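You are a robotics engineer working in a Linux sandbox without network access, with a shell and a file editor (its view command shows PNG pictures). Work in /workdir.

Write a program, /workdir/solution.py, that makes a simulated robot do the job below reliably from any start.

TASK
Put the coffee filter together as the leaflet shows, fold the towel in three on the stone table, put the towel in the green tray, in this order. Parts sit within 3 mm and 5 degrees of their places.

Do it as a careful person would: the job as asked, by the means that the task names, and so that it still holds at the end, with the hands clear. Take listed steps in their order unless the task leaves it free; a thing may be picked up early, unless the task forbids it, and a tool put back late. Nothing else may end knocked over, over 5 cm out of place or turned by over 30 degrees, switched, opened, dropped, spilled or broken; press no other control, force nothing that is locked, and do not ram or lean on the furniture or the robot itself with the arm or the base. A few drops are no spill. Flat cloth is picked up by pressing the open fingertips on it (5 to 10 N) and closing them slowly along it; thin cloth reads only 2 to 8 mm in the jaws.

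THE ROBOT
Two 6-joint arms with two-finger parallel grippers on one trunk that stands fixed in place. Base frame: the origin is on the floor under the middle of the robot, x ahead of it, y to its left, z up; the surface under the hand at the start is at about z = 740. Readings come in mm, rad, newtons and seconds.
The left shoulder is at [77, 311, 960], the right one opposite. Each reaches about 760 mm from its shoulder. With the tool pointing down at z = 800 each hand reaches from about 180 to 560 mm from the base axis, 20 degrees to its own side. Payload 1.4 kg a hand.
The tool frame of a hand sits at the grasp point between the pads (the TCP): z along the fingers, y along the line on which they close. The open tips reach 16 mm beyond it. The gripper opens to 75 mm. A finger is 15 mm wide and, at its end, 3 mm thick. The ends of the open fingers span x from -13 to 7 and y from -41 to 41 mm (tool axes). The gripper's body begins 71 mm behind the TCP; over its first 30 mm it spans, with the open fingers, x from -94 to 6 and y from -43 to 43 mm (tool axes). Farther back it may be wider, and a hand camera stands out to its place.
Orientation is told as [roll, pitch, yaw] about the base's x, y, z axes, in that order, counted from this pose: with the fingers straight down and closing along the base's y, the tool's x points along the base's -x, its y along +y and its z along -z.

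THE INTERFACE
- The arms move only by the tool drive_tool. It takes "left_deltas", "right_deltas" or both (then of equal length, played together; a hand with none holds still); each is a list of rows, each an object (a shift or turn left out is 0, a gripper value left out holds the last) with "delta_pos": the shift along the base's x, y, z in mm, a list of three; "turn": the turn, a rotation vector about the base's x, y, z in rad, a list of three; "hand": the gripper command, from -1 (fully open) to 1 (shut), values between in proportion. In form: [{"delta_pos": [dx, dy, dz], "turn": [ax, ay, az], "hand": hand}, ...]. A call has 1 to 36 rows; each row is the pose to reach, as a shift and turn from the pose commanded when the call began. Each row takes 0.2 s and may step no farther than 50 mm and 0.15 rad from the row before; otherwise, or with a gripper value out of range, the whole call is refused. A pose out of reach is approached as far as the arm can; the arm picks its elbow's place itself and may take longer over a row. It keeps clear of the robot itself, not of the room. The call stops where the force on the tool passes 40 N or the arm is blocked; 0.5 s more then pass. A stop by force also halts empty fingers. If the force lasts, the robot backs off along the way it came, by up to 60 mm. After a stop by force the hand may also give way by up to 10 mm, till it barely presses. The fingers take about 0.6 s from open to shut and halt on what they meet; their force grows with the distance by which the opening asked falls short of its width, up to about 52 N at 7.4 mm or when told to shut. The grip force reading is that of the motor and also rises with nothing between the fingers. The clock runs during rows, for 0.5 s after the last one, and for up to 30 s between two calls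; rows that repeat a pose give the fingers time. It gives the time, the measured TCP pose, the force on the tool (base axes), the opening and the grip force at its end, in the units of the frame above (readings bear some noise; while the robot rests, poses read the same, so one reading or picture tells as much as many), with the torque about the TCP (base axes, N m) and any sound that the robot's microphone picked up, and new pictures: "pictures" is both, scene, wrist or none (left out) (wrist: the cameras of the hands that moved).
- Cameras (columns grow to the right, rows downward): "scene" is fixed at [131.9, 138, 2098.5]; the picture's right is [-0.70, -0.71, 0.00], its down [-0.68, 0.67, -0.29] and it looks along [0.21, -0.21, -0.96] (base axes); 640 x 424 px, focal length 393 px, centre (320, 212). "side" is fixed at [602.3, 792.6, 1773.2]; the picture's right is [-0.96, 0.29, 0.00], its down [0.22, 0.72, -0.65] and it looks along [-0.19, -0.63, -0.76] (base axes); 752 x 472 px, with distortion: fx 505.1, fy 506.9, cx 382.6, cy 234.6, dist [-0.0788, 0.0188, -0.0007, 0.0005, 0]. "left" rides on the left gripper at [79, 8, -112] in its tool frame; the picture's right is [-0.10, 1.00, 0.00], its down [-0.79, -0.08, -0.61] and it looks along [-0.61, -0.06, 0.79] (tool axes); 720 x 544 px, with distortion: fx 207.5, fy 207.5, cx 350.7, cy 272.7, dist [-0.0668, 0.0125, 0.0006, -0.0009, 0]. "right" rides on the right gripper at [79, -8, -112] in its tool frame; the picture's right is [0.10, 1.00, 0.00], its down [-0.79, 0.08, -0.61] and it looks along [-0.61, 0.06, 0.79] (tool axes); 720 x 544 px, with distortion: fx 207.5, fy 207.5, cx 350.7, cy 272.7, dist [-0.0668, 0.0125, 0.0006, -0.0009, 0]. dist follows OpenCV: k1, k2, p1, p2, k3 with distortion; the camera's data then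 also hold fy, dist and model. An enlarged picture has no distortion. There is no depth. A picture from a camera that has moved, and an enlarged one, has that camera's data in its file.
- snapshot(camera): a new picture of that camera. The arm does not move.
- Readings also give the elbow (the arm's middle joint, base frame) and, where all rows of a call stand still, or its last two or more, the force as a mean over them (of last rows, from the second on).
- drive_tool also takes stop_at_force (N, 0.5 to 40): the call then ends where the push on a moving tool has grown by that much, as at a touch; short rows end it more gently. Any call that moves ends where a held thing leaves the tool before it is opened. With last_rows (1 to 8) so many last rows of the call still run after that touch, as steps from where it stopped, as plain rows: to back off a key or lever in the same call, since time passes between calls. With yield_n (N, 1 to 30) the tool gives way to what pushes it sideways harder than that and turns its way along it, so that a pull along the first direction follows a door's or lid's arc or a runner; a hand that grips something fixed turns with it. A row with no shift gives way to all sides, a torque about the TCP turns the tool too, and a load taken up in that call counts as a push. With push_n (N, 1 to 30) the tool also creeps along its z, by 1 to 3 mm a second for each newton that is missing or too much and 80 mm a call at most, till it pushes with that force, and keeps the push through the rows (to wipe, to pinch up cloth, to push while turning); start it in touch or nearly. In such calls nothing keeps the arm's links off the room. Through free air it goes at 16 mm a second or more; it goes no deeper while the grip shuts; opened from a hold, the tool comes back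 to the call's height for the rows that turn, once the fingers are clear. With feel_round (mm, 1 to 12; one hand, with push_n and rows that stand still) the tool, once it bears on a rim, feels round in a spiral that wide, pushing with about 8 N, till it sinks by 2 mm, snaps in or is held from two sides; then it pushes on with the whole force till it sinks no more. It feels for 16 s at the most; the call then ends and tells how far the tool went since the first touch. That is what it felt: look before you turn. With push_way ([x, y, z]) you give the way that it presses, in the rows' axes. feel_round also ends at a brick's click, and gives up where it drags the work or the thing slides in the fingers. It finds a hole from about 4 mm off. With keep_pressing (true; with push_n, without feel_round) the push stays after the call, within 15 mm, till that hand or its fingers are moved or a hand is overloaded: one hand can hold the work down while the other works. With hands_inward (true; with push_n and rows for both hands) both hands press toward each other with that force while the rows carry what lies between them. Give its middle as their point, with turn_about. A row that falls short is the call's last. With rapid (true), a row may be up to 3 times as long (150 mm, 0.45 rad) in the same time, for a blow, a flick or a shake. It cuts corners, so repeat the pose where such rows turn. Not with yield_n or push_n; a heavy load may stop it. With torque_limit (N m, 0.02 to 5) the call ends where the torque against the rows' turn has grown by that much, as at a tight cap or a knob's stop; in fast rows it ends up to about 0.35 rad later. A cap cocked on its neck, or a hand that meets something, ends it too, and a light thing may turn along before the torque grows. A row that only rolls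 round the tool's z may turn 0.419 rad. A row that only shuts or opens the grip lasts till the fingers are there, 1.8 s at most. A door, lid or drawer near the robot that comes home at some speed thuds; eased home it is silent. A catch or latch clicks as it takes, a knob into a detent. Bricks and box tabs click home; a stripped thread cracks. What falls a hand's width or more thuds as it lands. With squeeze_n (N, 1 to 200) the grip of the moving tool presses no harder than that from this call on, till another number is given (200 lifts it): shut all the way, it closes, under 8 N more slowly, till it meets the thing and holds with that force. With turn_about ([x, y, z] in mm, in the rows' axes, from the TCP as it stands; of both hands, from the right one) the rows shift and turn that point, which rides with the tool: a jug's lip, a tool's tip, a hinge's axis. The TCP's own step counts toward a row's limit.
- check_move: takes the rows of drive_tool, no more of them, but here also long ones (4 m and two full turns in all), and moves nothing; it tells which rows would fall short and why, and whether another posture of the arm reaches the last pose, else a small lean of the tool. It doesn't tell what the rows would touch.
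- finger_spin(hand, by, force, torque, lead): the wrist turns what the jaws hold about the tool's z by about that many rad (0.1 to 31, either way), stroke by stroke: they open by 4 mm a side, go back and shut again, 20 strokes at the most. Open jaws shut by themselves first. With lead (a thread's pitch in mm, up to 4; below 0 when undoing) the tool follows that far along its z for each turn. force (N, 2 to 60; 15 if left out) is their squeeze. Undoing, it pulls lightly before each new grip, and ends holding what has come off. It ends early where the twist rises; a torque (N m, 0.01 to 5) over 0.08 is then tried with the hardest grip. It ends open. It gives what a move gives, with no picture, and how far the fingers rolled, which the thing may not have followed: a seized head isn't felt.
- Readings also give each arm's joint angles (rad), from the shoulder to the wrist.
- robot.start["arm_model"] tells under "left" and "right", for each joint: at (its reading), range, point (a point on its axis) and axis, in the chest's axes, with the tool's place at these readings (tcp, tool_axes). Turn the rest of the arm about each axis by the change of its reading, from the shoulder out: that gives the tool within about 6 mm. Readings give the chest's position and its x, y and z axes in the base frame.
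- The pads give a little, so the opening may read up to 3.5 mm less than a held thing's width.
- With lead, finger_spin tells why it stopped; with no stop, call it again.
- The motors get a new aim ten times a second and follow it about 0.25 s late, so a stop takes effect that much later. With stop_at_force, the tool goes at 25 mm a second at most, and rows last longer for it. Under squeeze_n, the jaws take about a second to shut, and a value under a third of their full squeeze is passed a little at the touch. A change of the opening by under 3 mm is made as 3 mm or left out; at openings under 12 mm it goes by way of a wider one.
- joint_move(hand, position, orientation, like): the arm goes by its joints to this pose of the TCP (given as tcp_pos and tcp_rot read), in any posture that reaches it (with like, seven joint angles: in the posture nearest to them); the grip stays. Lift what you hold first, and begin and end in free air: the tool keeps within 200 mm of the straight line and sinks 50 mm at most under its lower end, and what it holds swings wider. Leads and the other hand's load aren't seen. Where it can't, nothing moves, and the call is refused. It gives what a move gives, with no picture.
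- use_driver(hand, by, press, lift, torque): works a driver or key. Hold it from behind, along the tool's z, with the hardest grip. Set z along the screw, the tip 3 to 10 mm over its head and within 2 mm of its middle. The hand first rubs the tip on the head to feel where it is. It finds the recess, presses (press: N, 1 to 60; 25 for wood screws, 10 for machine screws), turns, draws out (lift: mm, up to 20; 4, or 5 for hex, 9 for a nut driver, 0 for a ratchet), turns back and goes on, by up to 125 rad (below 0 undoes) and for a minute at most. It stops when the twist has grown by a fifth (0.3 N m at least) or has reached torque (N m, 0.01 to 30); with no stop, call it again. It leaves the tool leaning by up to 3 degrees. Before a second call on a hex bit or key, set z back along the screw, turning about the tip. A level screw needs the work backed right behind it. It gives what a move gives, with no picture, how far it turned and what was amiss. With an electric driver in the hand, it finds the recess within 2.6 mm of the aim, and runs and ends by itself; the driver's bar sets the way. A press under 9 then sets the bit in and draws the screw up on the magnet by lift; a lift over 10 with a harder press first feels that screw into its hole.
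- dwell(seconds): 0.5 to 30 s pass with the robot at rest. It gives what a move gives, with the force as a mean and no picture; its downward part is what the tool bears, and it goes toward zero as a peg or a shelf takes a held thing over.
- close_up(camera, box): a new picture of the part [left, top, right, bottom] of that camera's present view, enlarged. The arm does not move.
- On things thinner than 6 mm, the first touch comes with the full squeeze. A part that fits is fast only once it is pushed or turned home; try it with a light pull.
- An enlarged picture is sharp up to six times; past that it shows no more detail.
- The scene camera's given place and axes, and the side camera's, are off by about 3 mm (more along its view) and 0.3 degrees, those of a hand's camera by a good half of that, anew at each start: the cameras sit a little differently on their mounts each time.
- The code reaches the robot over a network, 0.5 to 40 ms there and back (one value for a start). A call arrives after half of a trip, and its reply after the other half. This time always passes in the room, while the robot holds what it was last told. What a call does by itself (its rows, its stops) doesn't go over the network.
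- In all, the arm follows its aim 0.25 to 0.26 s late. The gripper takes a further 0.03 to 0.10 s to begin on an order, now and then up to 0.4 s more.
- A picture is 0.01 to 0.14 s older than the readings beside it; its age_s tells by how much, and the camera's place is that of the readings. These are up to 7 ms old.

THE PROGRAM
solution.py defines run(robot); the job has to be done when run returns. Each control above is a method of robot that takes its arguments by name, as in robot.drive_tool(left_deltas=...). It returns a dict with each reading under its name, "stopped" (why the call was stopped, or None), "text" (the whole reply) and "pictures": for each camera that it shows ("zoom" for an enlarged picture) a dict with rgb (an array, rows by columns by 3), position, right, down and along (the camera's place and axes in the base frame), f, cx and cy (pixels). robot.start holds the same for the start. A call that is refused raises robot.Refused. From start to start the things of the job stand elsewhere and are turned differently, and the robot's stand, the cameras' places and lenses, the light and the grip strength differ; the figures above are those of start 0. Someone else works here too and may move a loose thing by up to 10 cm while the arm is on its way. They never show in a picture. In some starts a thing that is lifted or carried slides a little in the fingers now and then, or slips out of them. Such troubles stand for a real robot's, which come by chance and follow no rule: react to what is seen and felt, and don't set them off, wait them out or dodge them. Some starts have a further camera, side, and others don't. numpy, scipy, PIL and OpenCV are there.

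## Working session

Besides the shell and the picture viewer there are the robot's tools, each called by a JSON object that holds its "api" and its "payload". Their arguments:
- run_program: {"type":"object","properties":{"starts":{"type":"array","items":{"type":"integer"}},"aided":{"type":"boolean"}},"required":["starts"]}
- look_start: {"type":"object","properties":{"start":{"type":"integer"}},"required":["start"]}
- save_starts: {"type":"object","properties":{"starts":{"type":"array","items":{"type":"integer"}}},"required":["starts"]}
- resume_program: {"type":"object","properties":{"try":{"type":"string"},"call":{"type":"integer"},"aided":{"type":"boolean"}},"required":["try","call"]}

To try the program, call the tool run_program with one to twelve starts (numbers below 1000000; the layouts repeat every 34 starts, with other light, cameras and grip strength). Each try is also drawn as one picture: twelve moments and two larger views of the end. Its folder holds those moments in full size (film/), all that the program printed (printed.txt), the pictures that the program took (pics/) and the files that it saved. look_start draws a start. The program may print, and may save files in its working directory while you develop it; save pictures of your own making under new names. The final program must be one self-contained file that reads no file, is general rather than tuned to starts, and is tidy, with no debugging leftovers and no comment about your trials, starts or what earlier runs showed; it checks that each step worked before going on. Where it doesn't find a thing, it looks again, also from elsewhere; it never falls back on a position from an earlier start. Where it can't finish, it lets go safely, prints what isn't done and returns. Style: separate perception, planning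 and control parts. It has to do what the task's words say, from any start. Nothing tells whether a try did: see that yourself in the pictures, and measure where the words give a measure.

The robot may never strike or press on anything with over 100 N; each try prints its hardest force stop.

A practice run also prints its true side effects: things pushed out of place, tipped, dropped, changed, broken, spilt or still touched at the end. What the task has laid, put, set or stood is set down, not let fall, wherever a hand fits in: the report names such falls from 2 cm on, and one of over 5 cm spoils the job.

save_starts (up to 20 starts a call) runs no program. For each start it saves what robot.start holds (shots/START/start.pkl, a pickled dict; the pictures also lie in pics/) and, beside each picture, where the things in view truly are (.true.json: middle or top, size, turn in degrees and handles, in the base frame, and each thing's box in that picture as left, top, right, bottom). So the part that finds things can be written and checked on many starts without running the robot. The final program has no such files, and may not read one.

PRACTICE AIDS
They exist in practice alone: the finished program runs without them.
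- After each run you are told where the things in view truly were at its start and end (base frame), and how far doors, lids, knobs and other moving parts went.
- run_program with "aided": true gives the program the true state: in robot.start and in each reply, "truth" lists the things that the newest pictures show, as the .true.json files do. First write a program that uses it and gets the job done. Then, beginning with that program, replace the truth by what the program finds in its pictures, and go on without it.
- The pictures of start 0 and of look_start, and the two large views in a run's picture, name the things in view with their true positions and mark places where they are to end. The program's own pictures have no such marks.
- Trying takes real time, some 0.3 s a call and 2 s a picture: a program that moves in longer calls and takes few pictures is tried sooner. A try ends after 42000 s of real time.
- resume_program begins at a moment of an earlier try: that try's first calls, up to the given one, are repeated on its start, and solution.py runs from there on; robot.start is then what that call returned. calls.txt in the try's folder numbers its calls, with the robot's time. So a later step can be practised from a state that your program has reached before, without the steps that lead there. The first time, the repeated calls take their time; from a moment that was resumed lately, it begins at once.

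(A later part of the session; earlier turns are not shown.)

{"api": "run_program", "payload": {"starts": [184,218,252,286,304,338,372,406,276,277,279,281], "aided": true}}

```text
start 184: the program ran to its end; ended at 13 s after 11 calls; force stops 0; side effects: none; picture: runs/069_start184/film.png
truly, at the start (base frame, mm): plain filter cup middle [322.0, -41.0, 777.0], turned 1.0 degrees; pierced filter chamber middle [556.0, -161.0, 782.0], turned -131.0 degrees; filter plunger middle [375.0, 34.0, 773.0], turned 134.0 degrees; filter lid middle [451.0, -130.0, 761.0], turned 45.0 degrees; towel middle [319.0, -360.0, 762.0], its own corners [[338.0, -399.0, 741.0], [235.0, -412.0, 741.0], [274.0, -429.0, 776.0], [438.0, -299.0, 741.0]], 21% lying open; stone table top [350.0, -421.0, 740.0], turned -135.0 degrees; green tray middle [35.0, -461.0, 751.0], turned -134.0 degrees; coffee filter leaflet middle [662.0, -494.0, 873.0], turned -129.0 degrees; coffee filter board middle [426.0, -105.0, 744.0], turned -135.0 degrees
truly, at the end (base frame, mm): plain filter cup middle [322.0, -41.0, 777.0], turned 1.0 degrees; pierced filter chamber middle [556.0, -161.0, 782.0], turned -131.0 degrees; filter plunger middle [375.0, 34.0, 773.0], turned 134.0 degrees; filter lid middle [451.0, -130.0, 761.0], turned 45.0 degrees; towel middle [319.0, -360.0, 762.0], its own corners [[338.0, -399.0, 741.0], [235.0, -412.0, 741.0], [274.0, -429.0, 776.0], [438.0, -299.0, 741.0]], 21% lying open; stone table top [350.0, -421.0, 740.0], turned -135.0 degrees; green tray middle [35.0, -461.0, 751.0], turned -134.0 degrees; coffee filter board middle [426.0, -105.0, 744.0], turned -135.0 degrees

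start 218: the program ran to its end; ended at 13 s after 11 calls; force stops 0; side effects: none; picture: runs/069_start218/film.png
truly, at the start (base frame, mm): plain filter cup middle [322.0, -41.0, 777.0], turned 1.0 degrees; pierced filter chamber middle [556.0, -161.0, 782.0], turned -131.0 degrees; filter plunger middle [375.0, 34.0, 773.0], turned 134.0 degrees; filter lid middle [451.0, -129.0, 761.0], turned 45.0 degrees; towel middle [319.0, -360.0, 762.0], its own corners [[338.0, -398.0, 741.0], [236.0, -412.0, 741.0], [274.0, -429.0, 776.0], [438.0, -299.0, 741.0]], 21% lying open; stone table top [350.0, -421.0, 740.0], turned -135.0 degrees; green tray middle [35.0, -461.0, 751.0], turned -134.0 degrees; coffee filter leaflet middle [662.0, -494.0, 873.0], turned -129.0 degrees
truly, at the end (base frame, mm): plain filter cup middle [322.0, -41.0, 777.0], turned 1.0 degrees; pierced filter chamber middle [556.0, -161.0, 782.0], turned -131.0 degrees; filter plunger middle [375.0, 34.0, 773.0], turned 134.0 degrees; filter lid middle [451.0, -129.0, 761.0], turned 45.0 degrees; towel middle [319.0, -360.0, 762.0], its own corners [[338.0, -398.0, 741.0], [236.0, -412.0, 741.0], [274.0, -429.0, 776.0], [438.0, -299.0, 741.0]], 21% lying open; stone table top [350.0, -421.0, 740.0], turned -135.0 degrees; green tray middle [35.0, -461.0, 751.0], turned -134.0 degrees; coffee filter board middle [426.0, -105.0, 744.0], turned -135.0 degrees

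start 252: the program ran to its end; ended at 2268 s after 1399 calls; force stops 0; side effects: none; picture: runs/069_start252/film.png
truly, at the start (base frame, mm): plain filter cup middle [322.0, -41.0, 777.0], turned 1.0 degrees; pierced filter chamber middle [556.0, -161.0, 782.0], turned -131.0 degrees; filter plunger middle [375.0, 34.0, 773.0], turned 134.0 degrees; filter lid middle [451.0, -129.0, 761.0], turned 45.0 degrees; towel middle [319.0, -360.0, 762.0], its own corners [[338.0, -398.0, 741.0], [236.0, -412.0, 741.0], [274.0, -429.0, 776.0], [438.0, -299.0, 741.0]], 21% lying open; stone table top [350.0, -421.0, 740.0], turned -135.0 degrees; towel tray top [35.0, -461.0, 744.0], turned -134.0 degrees; coffee filter board middle [426.0, -105.0, 744.0], turned -135.0 degrees; green tray middle [35.0, -461.0, 751.0], turned -134.0 degrees; coffee filter leaflet middle [662.0, -494.0, 873.0], turned -129.0 degrees
truly, at the end (base frame, mm): plain filter cup middle [505.0, 137.0, 777.0], turned 0.0 degrees; pierced filter chamber middle [505.0, 138.0, 833.0], turned -103.0 degrees; filter plunger middle [505.0, 136.0, 831.0], turned 165.0 degrees; filter lid middle [505.0, 139.0, 873.0], turned 67.0 degrees; towel middle [372.0, -132.0, 751.0], its own corners [[271.0, -123.0, 741.0], [271.0, -196.0, 741.0], [551.0, -146.0, 741.0], [487.0, -99.0, 741.0]], 36% lying open; stone table top [350.0, -421.0, 740.0], turned -135.0 degrees; towel tray top [35.0, -461.0, 744.0], turned -134.0 degrees; green tray middle [35.0, -461.0, 751.0], turned -134.0 degrees

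start 286: the program ran to its end; ended at 2125 s after 1443 calls; force stops 3, the hardest at 53 N; side effects: towel tray was pushed out of place; picture: runs/069_start286/film.png
truly, at the start (base frame, mm): plain filter cup middle [322.0, -41.0, 777.0], turned 1.0 degrees; pierced filter chamber middle [556.0, -161.0, 782.0], turned -131.0 degrees; filter plunger middle [375.0, 34.0, 773.0], turned 134.0 degrees; filter lid middle [451.0, -129.0, 761.0], turned 45.0 degrees; towel middle [319.0, -360.0, 762.0], its own corners [[338.0, -398.0, 741.0], [236.0, -412.0, 741.0], [274.0, -429.0, 776.0], [438.0, -299.0, 741.0]], 21% lying open; stone table top [350.0, -421.0, 740.0], turned -135.0 degrees; towel tray top [35.0, -461.0, 744.0], turned -134.0 degrees; green tray middle [35.0, -461.0, 751.0], turned -134.0 degrees; coffee filter board middle [426.0, -105.0, 744.0], turned -135.0 degrees; coffee filter leaflet middle [662.0, -494.0, 873.0], turned -129.0 degrees
truly, at the end (base frame, mm): plain filter cup middle [501.0, 129.0, 777.0], turned 14.0 degrees; pierced filter chamber middle [501.0, 129.0, 833.0], turned -92.0 degrees; filter plunger middle [500.0, 127.0, 831.0], turned 175.0 degrees; filter lid middle [500.0, 129.0, 873.0], turned 72.0 degrees; towel middle [359.0, -171.0, 744.0], its own corners [[384.0, 31.0, 752.0], [545.0, -184.0, 754.0], [458.0, -262.0, 755.0], [294.0, -70.0, 743.0]], 63% lying open; stone table top [350.0, -421.0, 740.0], turned -135.0 degrees; towel tray top [162.0, -573.0, 744.0], turned -134.0 degrees; green tray middle [162.0, -573.0, 751.0], turned -134.0 degrees

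start 304: the program ran to its end; ended at 990 s after 727 calls; force stops 0; side effects: none; picture: runs/069_start304/film.png
truly, at the start (base frame, mm): plain filter cup middle [718.0, -186.0, 775.0], turned 18.0 degrees; pierced filter chamber middle [506.0, -131.0, 782.0], turned 25.0 degrees; filter plunger middle [444.0, -28.0, 770.0], turned 42.0 degrees; filter lid middle [596.0, -161.0, 761.0], turned 41.0 degrees; towel middle [334.0, -346.0, 768.0], its own corners [[361.0, -383.0, 741.0], [281.0, -419.0, 741.0], [308.0, -426.0, 763.0], [321.0, -259.0, 791.0]], 17% lying open; stone table top [456.0, -456.0, 740.0], turned -135.0 degrees; towel tray top [141.0, -505.0, 744.0], turned -123.0 degrees; green tray middle [141.0, -505.0, 751.0], turned -123.0 degrees
truly, at the end (base frame, mm): plain filter cup middle [512.0, -41.0, 777.0], turned 41.0 degrees; pierced filter chamber middle [512.0, -42.0, 833.0], turned 16.0 degrees; filter plunger middle [510.0, -42.0, 831.0], turned 28.0 degrees; filter lid middle [513.0, -42.0, 873.0], turned 49.0 degrees; towel middle [128.0, -504.0, 747.0], its own corners [[230.0, -613.0, 747.0], [-13.0, -500.0, 753.0], [39.0, -378.0, 747.0], [280.0, -531.0, 745.0]], 34% lying open; stone table top [456.0, -456.0, 740.0], turned -135.0 degrees; towel tray top [142.0, -507.0, 744.0], turned -123.0 degrees; green tray middle [142.0, -507.0, 751.0], turned -123.0 degrees

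start 338: the program ran to its end; ended at 13 s after 11 calls; force stops 0; side effects: none; picture: runs/069_start338/film.png
truly, at the start (base frame, mm): plain filter cup middle [718.0, -186.0, 775.0], turned 18.0 degrees; pierced filter chamber middle [506.0, -131.0, 782.0], turned 25.0 degrees; filter plunger middle [444.0, -28.0, 770.0], turned 42.0 degrees; filter lid middle [596.0, -161.0, 761.0], turned 41.0 degrees; towel middle [334.0, -346.0, 768.0], its own corners [[361.0, -383.0, 741.0], [281.0, -419.0, 741.0], [308.0, -426.0, 763.0], [321.0, -259.0, 791.0]], 17% lying open; stone table top [456.0, -456.0, 740.0], turned -135.0 degrees; towel tray top [141.0, -505.0, 744.0], turned -123.0 degrees; green tray middle [141.0, -505.0, 751.0], turned -123.0 degrees
truly, at the end (base frame, mm): plain filter cup middle [718.0, -186.0, 775.0], turned 18.0 degrees; pierced filter chamber middle [506.0, -131.0, 782.0], turned 25.0 degrees; filter plunger middle [444.0, -28.0, 770.0], turned 42.0 degrees; filter lid middle [596.0, -161.0, 761.0], turned 41.0 degrees; towel middle [334.0, -346.0, 768.0], its own corners [[361.0, -383.0, 741.0], [281.0, -419.0, 741.0], [308.0, -426.0, 763.0], [321.0, -259.0, 791.0]], 17% lying open; stone table top [456.0, -456.0, 740.0], turned -135.0 degrees; towel tray top [141.0, -505.0, 744.0], turned -123.0 degrees; green tray middle [141.0, -505.0, 751.0], turned -123.0 degrees

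start 372: the program ran to its end; ended at 2343 s after 1425 calls; force stops 0; side effects: none; picture: runs/069_start372/film.png
truly, at the start (base frame, mm): plain filter cup middle [718.0, -186.0, 775.0], turned 18.0 degrees; pierced filter chamber middle [506.0, -131.0, 782.0], turned 25.0 degrees; filter plunger middle [444.0, -28.0, 770.0], turned 42.0 degrees; filter lid middle [596.0, -161.0, 761.0], turned 41.0 degrees; towel middle [334.0, -346.0, 768.0], its own corners [[361.0, -383.0, 741.0], [281.0, -419.0, 741.0], [308.0, -426.0, 763.0], [321.0, -259.0, 791.0]], 17% lying open; stone table top [456.0, -456.0, 740.0], turned -135.0 degrees; towel tray top [141.0, -505.0, 744.0], turned -123.0 degrees; green tray middle [141.0, -505.0, 751.0], turned -123.0 degrees
truly, at the end (base frame, mm): plain filter cup middle [508.0, -72.0, 777.0], turned -116.0 degrees; pierced filter chamber middle [509.0, -71.0, 833.0], turned 13.0 degrees; filter plunger middle [510.0, -70.0, 831.0], turned 42.0 degrees; filter lid middle [509.0, -71.0, 873.0], turned 61.0 degrees; towel middle [303.0, -210.0, 757.0], its own corners [[174.0, -158.0, 746.0], [226.0, -245.0, 745.0], [442.0, -210.0, 743.0], [403.0, -241.0, 781.0]], 23% lying open; stone table top [456.0, -456.0, 740.0], turned -135.0 degrees; towel tray top [141.0, -505.0, 744.0], turned -123.0 degrees; green tray middle [141.0, -505.0, 751.0], turned -123.0 degrees

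start 406: the program ran to its end; ended at 2262 s after 1378 calls; force stops 0; side effects: towel tray was pushed out of place; picture: runs/069_start406/film.png
truly, at the start (base frame, mm): plain filter cup middle [718.0, -186.0, 775.0], turned 18.0 degrees; pierced filter chamber middle [506.0, -131.0, 782.0], turned 25.0 degrees; filter plunger middle [444.0, -28.0, 770.0], turned 42.0 degrees; filter lid middle [596.0, -161.0, 761.0], turned 41.0 degrees; towel middle [334.0, -346.0, 768.0], its own corners [[361.0, -383.0, 741.0], [281.0, -419.0, 741.0], [308.0, -426.0, 763.0], [321.0, -259.0, 791.0]], 17% lying open; stone table top [456.0, -456.0, 740.0], turned -135.0 degrees; towel tray top [141.0, -505.0, 744.0], turned -123.0 degrees; green tray middle [141.0, -505.0, 751.0], turned -123.0 degrees
truly, at the end (base frame, mm): plain filter cup middle [607.0, 77.0, 777.0], turned 46.0 degrees; pierced filter chamber middle [608.0, 78.0, 833.0], turned 19.0 degrees; filter plunger middle [607.0, 77.0, 831.0], turned 32.0 degrees; filter lid middle [607.0, 77.0, 873.0], turned 52.0 degrees; towel middle [412.0, -220.0, 743.0], its own corners [[607.0, -199.0, 749.0], [386.0, -25.0, 762.0], [382.0, -111.0, 750.0], [503.0, -346.0, 749.0]], 64% lying open; stone table top [456.0, -456.0, 740.0], turned -135.0 degrees; towel tray top [279.0, -595.0, 744.0], turned -123.0 degrees; green tray middle [279.0, -595.0, 751.0], turned -123.0 degrees

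start 276: the program ran to its end; ended at 440 s after 389 calls; force stops 0; side effects: none; picture: runs/069_start276/film.png
truly, at the start (base frame, mm): plain filter cup middle [577.0, 277.0, 777.0], turned -28.0 degrees; pierced filter chamber middle [318.0, 240.0, 782.0], turned -114.0 degrees; filter plunger middle [294.0, 323.0, 773.0], turned -167.0 degrees; filter lid middle [466.0, 301.0, 761.0], turned 93.0 degrees; towel middle [499.0, -58.0, 761.0], its own corners [[565.0, -69.0, 741.0], [538.0, -157.0, 741.0], [508.0, -146.0, 765.0], [416.0, 2.0, 741.0]], 23% lying open; stone table top [595.0, -50.0, 740.0], turned -90.0 degrees; towel tray top [393.0, -372.0, 744.0], turned -97.0 degrees; green tray middle [393.0, -372.0, 751.0], turned -97.0 degrees; coffee filter board middle [431.0, 299.0, 744.0], turned -87.0 degrees
truly, at the end (base frame, mm): plain filter cup middle [396.0, 304.0, 777.0], turned -26.0 degrees; pierced filter chamber middle [395.0, 304.0, 833.0], turned -99.0 degrees; filter plunger middle [396.0, 304.0, 831.0], turned 153.0 degrees; filter lid middle [435.0, 263.0, 762.0], turned 152.0 degrees; towel middle [499.0, -58.0, 761.0], its own corners [[565.0, -69.0, 741.0], [538.0, -157.0, 741.0], [508.0, -146.0, 765.0], [416.0, 2.0, 741.0]], 23% lying open; stone table top [595.0, -50.0, 740.0], turned -90.0 degrees; towel tray top [393.0, -372.0, 744.0], turned -97.0 degrees; green tray middle [393.0, -372.0, 751.0], turned -97.0 degrees; coffee filter board middle [431.0, 299.0, 744.0], turned -87.0 degrees

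start 277: the program ran to its end; ended at 1069 s after 767 calls; force stops 0; side effects: none; picture: runs/069_start277/film.png
truly, at the start (base frame, mm): plain filter cup middle [520.0, 223.0, 777.0], turned -105.0 degrees; pierced filter chamber middle [410.0, 92.0, 779.0], turned 19.0 degrees; filter plunger middle [330.0, 228.0, 773.0], turned -115.0 degrees; filter lid middle [554.0, 114.0, 758.0], turned -5.0 degrees; towel middle [460.0, -211.0, 760.0], its own corners [[526.0, -224.0, 741.0], [477.0, -284.0, 741.0], [451.0, -330.0, 753.0], [359.0, -89.0, 741.0]], 29% lying open; stone table top [595.0, -150.0, 740.0], turned -90.0 degrees; towel tray top [441.0, -485.0, 744.0], turned -75.0 degrees; green tray middle [441.0, -485.0, 751.0], turned -75.0 degrees; coffee filter board middle [406.0, 174.0, 744.0], turned -84.0 degrees
truly, at the end (base frame, mm): plain filter cup middle [470.0, 203.0, 777.0], turned -107.0 degrees; pierced filter chamber middle [470.0, 202.0, 833.0], turned 37.0 degrees; filter plunger middle [470.0, 202.0, 831.0], turned -115.0 degrees; filter lid middle [471.0, 202.0, 873.0], turned 3.0 degrees; towel middle [443.0, -483.0, 749.0], its own corners [[590.0, -513.0, 757.0], [325.0, -584.0, 758.0], [291.0, -474.0, 745.0], [557.0, -387.0, 754.0]], 34% lying open; stone table top [595.0, -150.0, 740.0], turned -90.0 degrees; towel tray top [440.0, -483.0, 744.0], turned -74.0 degrees; coffee filter board middle [406.0, 174.0, 744.0], turned -84.0 degrees; green tray middle [440.0, -483.0, 751.0], turned -74.0 degrees

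start 279: the program ran to its end; ended at 761 s after 590 calls; force stops 0; side effects: none; picture: runs/069_start279/film.png
truly, at the start (base frame, mm): plain filter cup middle [532.0, 343.0, 777.0], turned 176.0 degrees; pierced filter chamber middle [377.0, 298.0, 779.0], turned 85.0 degrees; filter plunger middle [290.0, 422.0, 773.0], turned -11.0 degrees; filter lid middle [479.0, 430.0, 761.0], turned 159.0 degrees; towel middle [408.0, 105.0, 769.0], its own corners [[452.0, 114.0, 741.0], [429.0, 12.0, 741.0], [441.0, 10.0, 760.0], [335.0, 156.0, 749.0]], 16% lying open; stone table top [595.0, 50.0, 740.0], turned -90.0 degrees; towel tray top [413.0, -200.0, 744.0], turned -87.0 degrees; coffee filter board middle [406.0, 384.0, 744.0], turned -83.0 degrees; green tray middle [413.0, -200.0, 751.0], turned -87.0 degrees
truly, at the end (base frame, mm): plain filter cup middle [421.0, 381.0, 777.0], turned -174.0 degrees; pierced filter chamber middle [422.0, 381.0, 833.0], turned 97.0 degrees; filter plunger middle [420.0, 380.0, 831.0], turned -51.0 degrees; filter lid middle [422.0, 382.0, 873.0], turned 179.0 degrees; towel middle [405.0, -190.0, 748.0], its own corners [[558.0, -139.0, 745.0], [276.0, -116.0, 759.0], [261.0, -270.0, 745.0], [540.0, -265.0, 746.0]], 39% lying open; stone table top [595.0, 50.0, 740.0], turned -90.0 degrees; towel tray top [410.0, -196.0, 744.0], turned -87.0 degrees; coffee filter board middle [406.0, 384.0, 744.0], turned -83.0 degrees; green tray middle [410.0, -196.0, 751.0], turned -87.0 degrees

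start 281: the program ran to its end; ended at 1106 s after 754 calls; force stops 0; side effects: none; picture: runs/069_start281/film.png
truly, at the start (base frame, mm): plain filter cup middle [554.0, 298.0, 777.0], turned -171.0 degrees; pierced filter chamber middle [398.0, 247.0, 782.0], turned 94.0 degrees; filter plunger middle [271.0, 202.0, 770.0], turned 70.0 degrees; filter lid middle [291.0, 314.0, 759.0], turned -177.0 degrees; towel middle [346.0, -33.0, 758.0], its own corners [[423.0, -16.0, 741.0], [453.0, -107.0, 741.0], [405.0, -119.0, 772.0], [238.0, -23.0, 750.0]], 25% lying open; stone table top [595.0, -50.0, 740.0], turned -90.0 degrees; towel tray top [453.0, -388.0, 744.0], turned -81.0 degrees; coffee filter board middle [433.0, 249.0, 744.0], turned -86.0 degrees; green tray middle [453.0, -388.0, 751.0], turned -81.0 degrees
truly, at the end (base frame, mm): plain filter cup middle [472.0, 273.0, 777.0], turned -174.0 degrees; pierced filter chamber middle [471.0, 274.0, 833.0], turned 95.0 degrees; filter plunger middle [471.0, 274.0, 831.0], turned 150.0 degrees; filter lid middle [471.0, 274.0, 873.0], turned 118.0 degrees; towel middle [465.0, -388.0, 750.0], its own corners [[337.0, -458.0, 749.0], [592.0, -427.0, 770.0], [595.0, -307.0, 745.0], [313.0, -335.0, 745.0]], 35% lying open; stone table top [595.0, -50.0, 740.0], turned -90.0 degrees; towel tray top [454.0, -390.0, 744.0], turned -81.0 degrees; green tray middle [454.0, -390.0, 751.0], turned -81.0 degrees; coffee filter board middle [433.0, 249.0, 744.0], turned -86.0 degrees
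```

```bash
cd /workdir/dev; for s in 184 218 338; do echo == $s; cat ../runs/069_start$s/log.txt | cut -c1-200 | tail -5; ls ../runs/069_start$s/pics; done; echo; cut -c1-210 ../runs/069_start276/log.txt | tail -90
```

```text
== 184
#7 t=8/10 l[6] [177.5, 330.0, 1029.1] F[-0.1, -1.0, 0.3] op 74.9 
#8 t=10/12 r[5] [363.1, -302.4, 1080.5] F[-1.9, -1.1, -1.5] op 74.9 
#11 t=13/16 r[6] [177.8, -328.3, 1029.8] F[0.5, 0.3, 0.3] op 74.9 
Not done: put the coffee filter together, fold the towel and put it in the tray. Reason: the tray or the board is not to be seen.
DONE t12 towel 12
000_left.json
000_left.png
000_right.json
000_right.png
000_scene.json
000_scene.png
000_side.json
000_side.png
003_scene.json
003_scene.png
006_left.json
006_left.png
011_right.json
011_right.png
== 218
#7 t=8/10 l[6] [176.2, 329.9, 1032.9] F[-0.5, -0.7, 0.7] op 75.0 
#8 t=10/12 r[6] [364.9, -300.0, 1080.1] F[-2.5, 0.1, -3.5] op 75.0 
#11 t=13/16 r[6] [177.4, -332.5, 1030.1] F[0.0, 0.2, 0.6] op 75.0 
Not done: put the coffee filter together, fold the towel and put it in the tray. Reason: the tray or the board is not to be seen.
DONE t13 towel 13
000_left.json
000_left.png
000_right.json
000_right.png
000_scene.json
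000_scene.png
000_side.json
000_side.png
003_scene.json
003_scene.png
006_left.json
006_left.png
011_right.json
011_right.png
== 338
#7 t=8/8 l[6] [176.2, 331.9, 1029.1] F[-0.8, -0.3, 1.1] op 75.1 
#8 t=10/9 r[6] [366.1, -299.8, 1082.2] F[-0.8, -0.2, -1.6] op 75.1 
#11 t=13/12 r[6] [175.9, -328.7, 1031.3] F[0.4, -0.1, 0.9] op 75.1 
Not done: put the coffee filter together, fold the towel and put it in the tray. Reason: the tray or the board is not to be seen.
DONE t13 towel 13
000_left.json
000_left.png
000_right.json
000_right.png
000_scene.json
000_scene.png
000_side.json
000_side.png
003_scene.json
003_scene.png
006_left.json
006_left.png
011_right.json
011_right.png

STEP lidknob 0.00
#276 t=285/359 l[12] [376.8, 303.8, 930.4] F[3.1, 0.2, 1.1] op 75.0 
STEP lidknob -0.32
#279 t=288/363 l[8] [381.7, 294.8, 929.5] F[-3.3, -0.2, -1.3] op 75.0 
STEP lidknob -1.12
#282 t=292/367 l[9] [408.9, 255.8, 930.4] F[-3.5, 1.4, -2.0] op 75.0 
#285 t=295/371 l[8] [410.4, 246.0, 930.1] F[-3.8, 1.0, -0.6] op 75.0 
#288 t=300/376 l[15] [438.2, 236.5, 930.2] F[-4.4, 1.4, -1.1] op 75.0 
#291 t=306/382 l[21] [422.7, 241.6, 931.0] F[-3.2, -0.9, -1.1] op 75.0 
#294 t=312/389 l[26] [424.1, 272.1, 929.5] F[-3.8, -1.2, -1.7] op 75.0 
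LYING #296 lid 5 seen 0.54 at [438.6 259.1 760.8] axis [ 0.5  0.3 -0.8] err [ 3.2  1.3 -1.2] 142
LYING #296 cup 5 seen 0.41 at [427.9 253.1 776. ] axis [ 1.  -0.1 -0. ] err [ 31.6 -45.7  -1. ] 0
LYING #296 chamber 5 seen 0.37 at [423.9 251.1 776. ] axis [1. 0. 0.] err [ 28.6 -47.7 -57. ] 0
STEP survey []  built 3 ['lid']
FILTERFAIL the hand has no room to take a part of the filter
#297 t=318/395 l[15] [167.0, 327.5, 1032.1] F[-0.6, 1.0, -2.0] op 75.0 
#300 t=321/398 l[7] [407.4, 250.7, 933.7] F[-1.8, 0.4, -1.1] op 75.0 
TRACK #302 lid seen 0.49 moved [ 3.6 -9.2  4.8] tilt 29.5/142 err [ 3.8 -4.2  1.1]
TRACK #302 plunger seen 0.52 moved [ -7.9 -12.6  26.5] tilt 31.2/0 err [ 25.  -51.4 -36.7]
#303 t=324/402 l[7] [404.8, 232.3, 931.4] F[-3.2, 1.3, -0.7] op 75.0 
TRACK #305 lid seen 0.63 moved [  2.1 -10.   12.1] tilt 24.4/142 err [ 3.6 -5.1  8.6]
TRACK #305 chamber seen 0.33 moved [-12.8   8.8  -8.1] tilt 14.7/0 err [  6.5 -85.8  -8.9]
TRACK #305 lid seen 0.27 moved [-13.8   7.2  -3.6] tilt 19.2/142 err [-31.3 -37.3 105.1]
TRACK #305 cup seen 0.61 moved [ 10.4  13.2 -36. ] tilt 22.5/0 err [ 43.6 -33.3 -35.8]
TRACK #305 chamber seen 1.00 moved [  7.1  17.4 -40.9] tilt 20.6/0 err [ 48.7 -39.5 -91.7]
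TRACK #305 plunger seen 0.40 moved [-14.9 -23.6  46.9] tilt 19.9/0 err [ 26.5 -62.8 -14.4]
#306 t=329/407 l[15] [409.6, 256.6, 931.2] F[-3.8, 0.5, -1.0] op 75.0 
#309 t=331/410 l[3] [387.1, 345.6, 932.8] F[2.8, 0.2, 0.9] op 75.0 
TRACK #311 chamber seen 0.52 moved [2.3 3.4 2. ] tilt 1.5/0 err [4.6 4.5 0. ]
TRACK #311 lid seen 0.52 moved [2.4 4.  1. ] tilt 1.5/142 err [-34.7  46.3 110. ]
#312 t=334/413 l[6] [395.5, 347.4, 933.0] F[-0.9, -0.8, -0.3] op 75.0 
TRACK #314 chamber seen 0.42 moved [5.8 3.7 2. ] tilt 3.0/0 err [8.5 3.7 0.1]
TRACK #314 lid seen 0.42 moved [5.9 4.4 1.3] tilt 3.2/142 err [-31.3  46.9 110.3]
TRACK #314 chamber seen 0.34 moved [ -2.3 -25.9 -15. ] tilt 5.0/0 err [ 10.    6.3 -67.9]
#315 t=339/419 l[17] [448.6, 500.2, 932.5] F[-4.0, -2.3, -2.2] op 75.0 
#318 t=342/423 l[7] [460.8, 489.7, 932.3] F[-4.3, -2.3, -1.3] op 75.0 
STEP lidknob 0.00
#322 t=346/428 l[12] [378.2, 305.0, 932.7] F[2.5, 0.3, -0.3] op 75.0 
STEP lidknob -0.43
#325 t=350/432 l[8] [380.4, 296.0, 932.1] F[-3.3, 0.6, -1.6] op 75.0 
STEP lidknob -1.13
#328 t=353/435 l[9] [411.0, 257.2, 931.1] F[-3.6, 1.5, -1.7] op 75.0 
#331 t=356/439 l[8] [409.9, 244.9, 931.5] F[1.3, 0.7, 1.1] op 75.0 
#334 t=361/444 l[15] [436.3, 237.1, 932.1] F[-4.2, 0.4, -1.2] op 75.0 
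#337 t=367/450 l[21] [421.6, 241.5, 931.3] F[-3.5, 0.0, -1.1] op 75.0 
#340 t=374/457 l[26] [424.4, 271.9, 933.4] F[-4.2, -0.2, -0.9] op 75.0 
LYING #342 lid 5 seen 0.58 at [440.  257.7 760.8] axis [ 0.3  0.5 -0.8] err [ 4.6 -0.1 -1.2] 142
LYING #342 cup 5 seen 0.41 at [429.9 255.1 776. ] axis [0.9 0.4 0. ] err [ 33.6 -43.7  -1. ] 0
LYING #342 chamber 5 seen 0.38 at [423.9 253.1 776. ] axis [1. 0. 0.] err [ 28.6 -45.7 -57. ] 0
STEP survey []  built 3 ['lid']
FILTERFAIL the hand has no room to take a part of the filter
#343 t=379/464 l[15] [168.1, 327.5, 1032.2] F[-1.6, -0.9, -1.6] op 75.0 
#346 t=382/467 l[7] [405.7, 245.7, 930.9] F[-2.6, 0.3, -1.3] op 75.0 
TRACK #348 lid seen 0.79 moved [-5.3 -7.3 18.3] tilt 36.4/142 err [-5.7 -2.4 14.3]
TRACK #348 plunger seen 0.51 moved [ -8.3 -12.4  27.5] tilt 26.7/0 err [ 26.  -50.6 -34.8]
#349 t=385/471 l[7] [405.5, 234.2, 932.0] F[1.6, -0.3, -0.2] op 75.0 
TRACK #351 lid seen 0.63 moved [  1.7 -10.2  11.6] tilt 26.9/142 err [ 3.2 -5.5  8. ]
TRACK #351 chamber seen 0.26 moved [-16.1   4.6  -2.8] tilt 19.8/0 err [ -5.4 -85.   -2.8]
TRACK #351 lid seen 0.26 moved [-15.4   5.7  -3.4] tilt 19.4/142 err [-32.4 -39.4 105.3]
TRACK #351 cup seen 0.62 moved [ 10.1  13.  -36.4] tilt 24.5/0 err [ 43.5 -32.7 -35.8]
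TRACK #351 chamber seen 0.60 moved [ 11.6  18.  -45.4] tilt 20.2/0 err [ 44.  -32.6 -96.3]
TRACK #351 plunger seen 0.49 moved [-14.4 -23.1  47.2] tilt 22.2/0 err [ 20.  -58.6 -14.4]
#352 t=390/475 l[14] [408.6, 257.9, 932.0] F[-3.6, 0.5, -1.9] op 75.0 
#355 t=392/478 l[3] [388.7, 343.5, 932.9] F[3.8, 0.7, -0.1] op 75.0 
TRACK #357 chamber seen 0.51 moved [2.5 2.6 2. ] tilt 1.4/0 err [4.9 3.8 0.1]
TRACK #357 lid seen 0.51 moved [2.6 3.2 1.1] tilt 1.4/142 err [-34.5  45.5 110.1]
#358 t=395/482 l[6] [394.1, 349.5, 932.0] F[-3.0, -1.5, -1.8] op 75.0 
TRACK #360 chamber seen 0.42 moved [5.6 4.4 2.3] tilt 3.5/0 err [8.3 4.1 0.3]
TRACK #360 lid seen 0.42 moved [5.7 5.1 1.6] tilt 3.8/142 err [-31.5  47.6 110.6]
TRACK #360 chamber seen 0.31 moved [ -5.6 -16.9   0.3] tilt 9.7/0 err [  1.   15.6 -52.2]
#361 t=400/487 l[16] [448.2, 500.9, 932.1] F[-4.9, -1.3, -1.9] op 75.0 
#364 t=403/491 l[7] [461.1, 489.3, 931.8] F[-5.6, -2.1, -1.4] op 75.0 
STEP lidknob 0.00
#368 t=407/496 l[12] [377.9, 305.4, 932.4] F[3.5, -0.3, 1.0] op 75.0 
STEP lidknob -0.35
#371 t=410/500 l[8] [380.2, 295.0, 932.2] F[-3.2, 0.6, -1.9] op 75.0 
STEP lidknob -1.09
#374 t=414/503 l[9] [409.8, 256.3, 930.9] F[-3.1, 1.7, -1.2] op 75.0 
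#377 t=417/507 l[8] [410.6, 245.6, 932.9] F[-0.3, -0.4, -0.2] op 75.0 
#380 t=422/512 l[15] [437.4, 235.9, 931.2] F[-4.3, 0.7, 0.0] op 75.0 
#383 t=428/519 l[21] [421.8, 241.2, 932.2] F[-4.4, 1.0, -0.9] op 75.0 
#386 t=434/526 l[26] [424.4, 271.5, 932.0] F[-3.8, -0.4, -1.6] op 75.0 
LYING #388 lid 5 seen 0.58 at [440.  257.7 760.8] axis [ 0.3  0.5 -0.8] err [ 4.6 -0.1 -1.2] 142
LYING #388 cup 5 seen 0.41 at [427.9 257.1 776. ] axis [1.  0.2 0. ] err [ 31.6 -41.7  -1. ] 0
LYING #388 chamber 5 seen 0.38 at [423.9 253.1 776. ] axis [1. 0. 0.] err [ 28.6 -45.7 -57. ] 0
STEP survey []  built 3 ['lid']
FILTERFAIL the hand has no room to take a part of the filter
Not done: put the coffee filter together, fold the towel and put it in the tray. Reason: the hand has no room to take a part of the filter.
#389 t=440/532 l[15] [168.0, 328.3, 1032.8] F[-1.3, 0.1, -1.5] op 75.0 
DONE t439 towel 439
```

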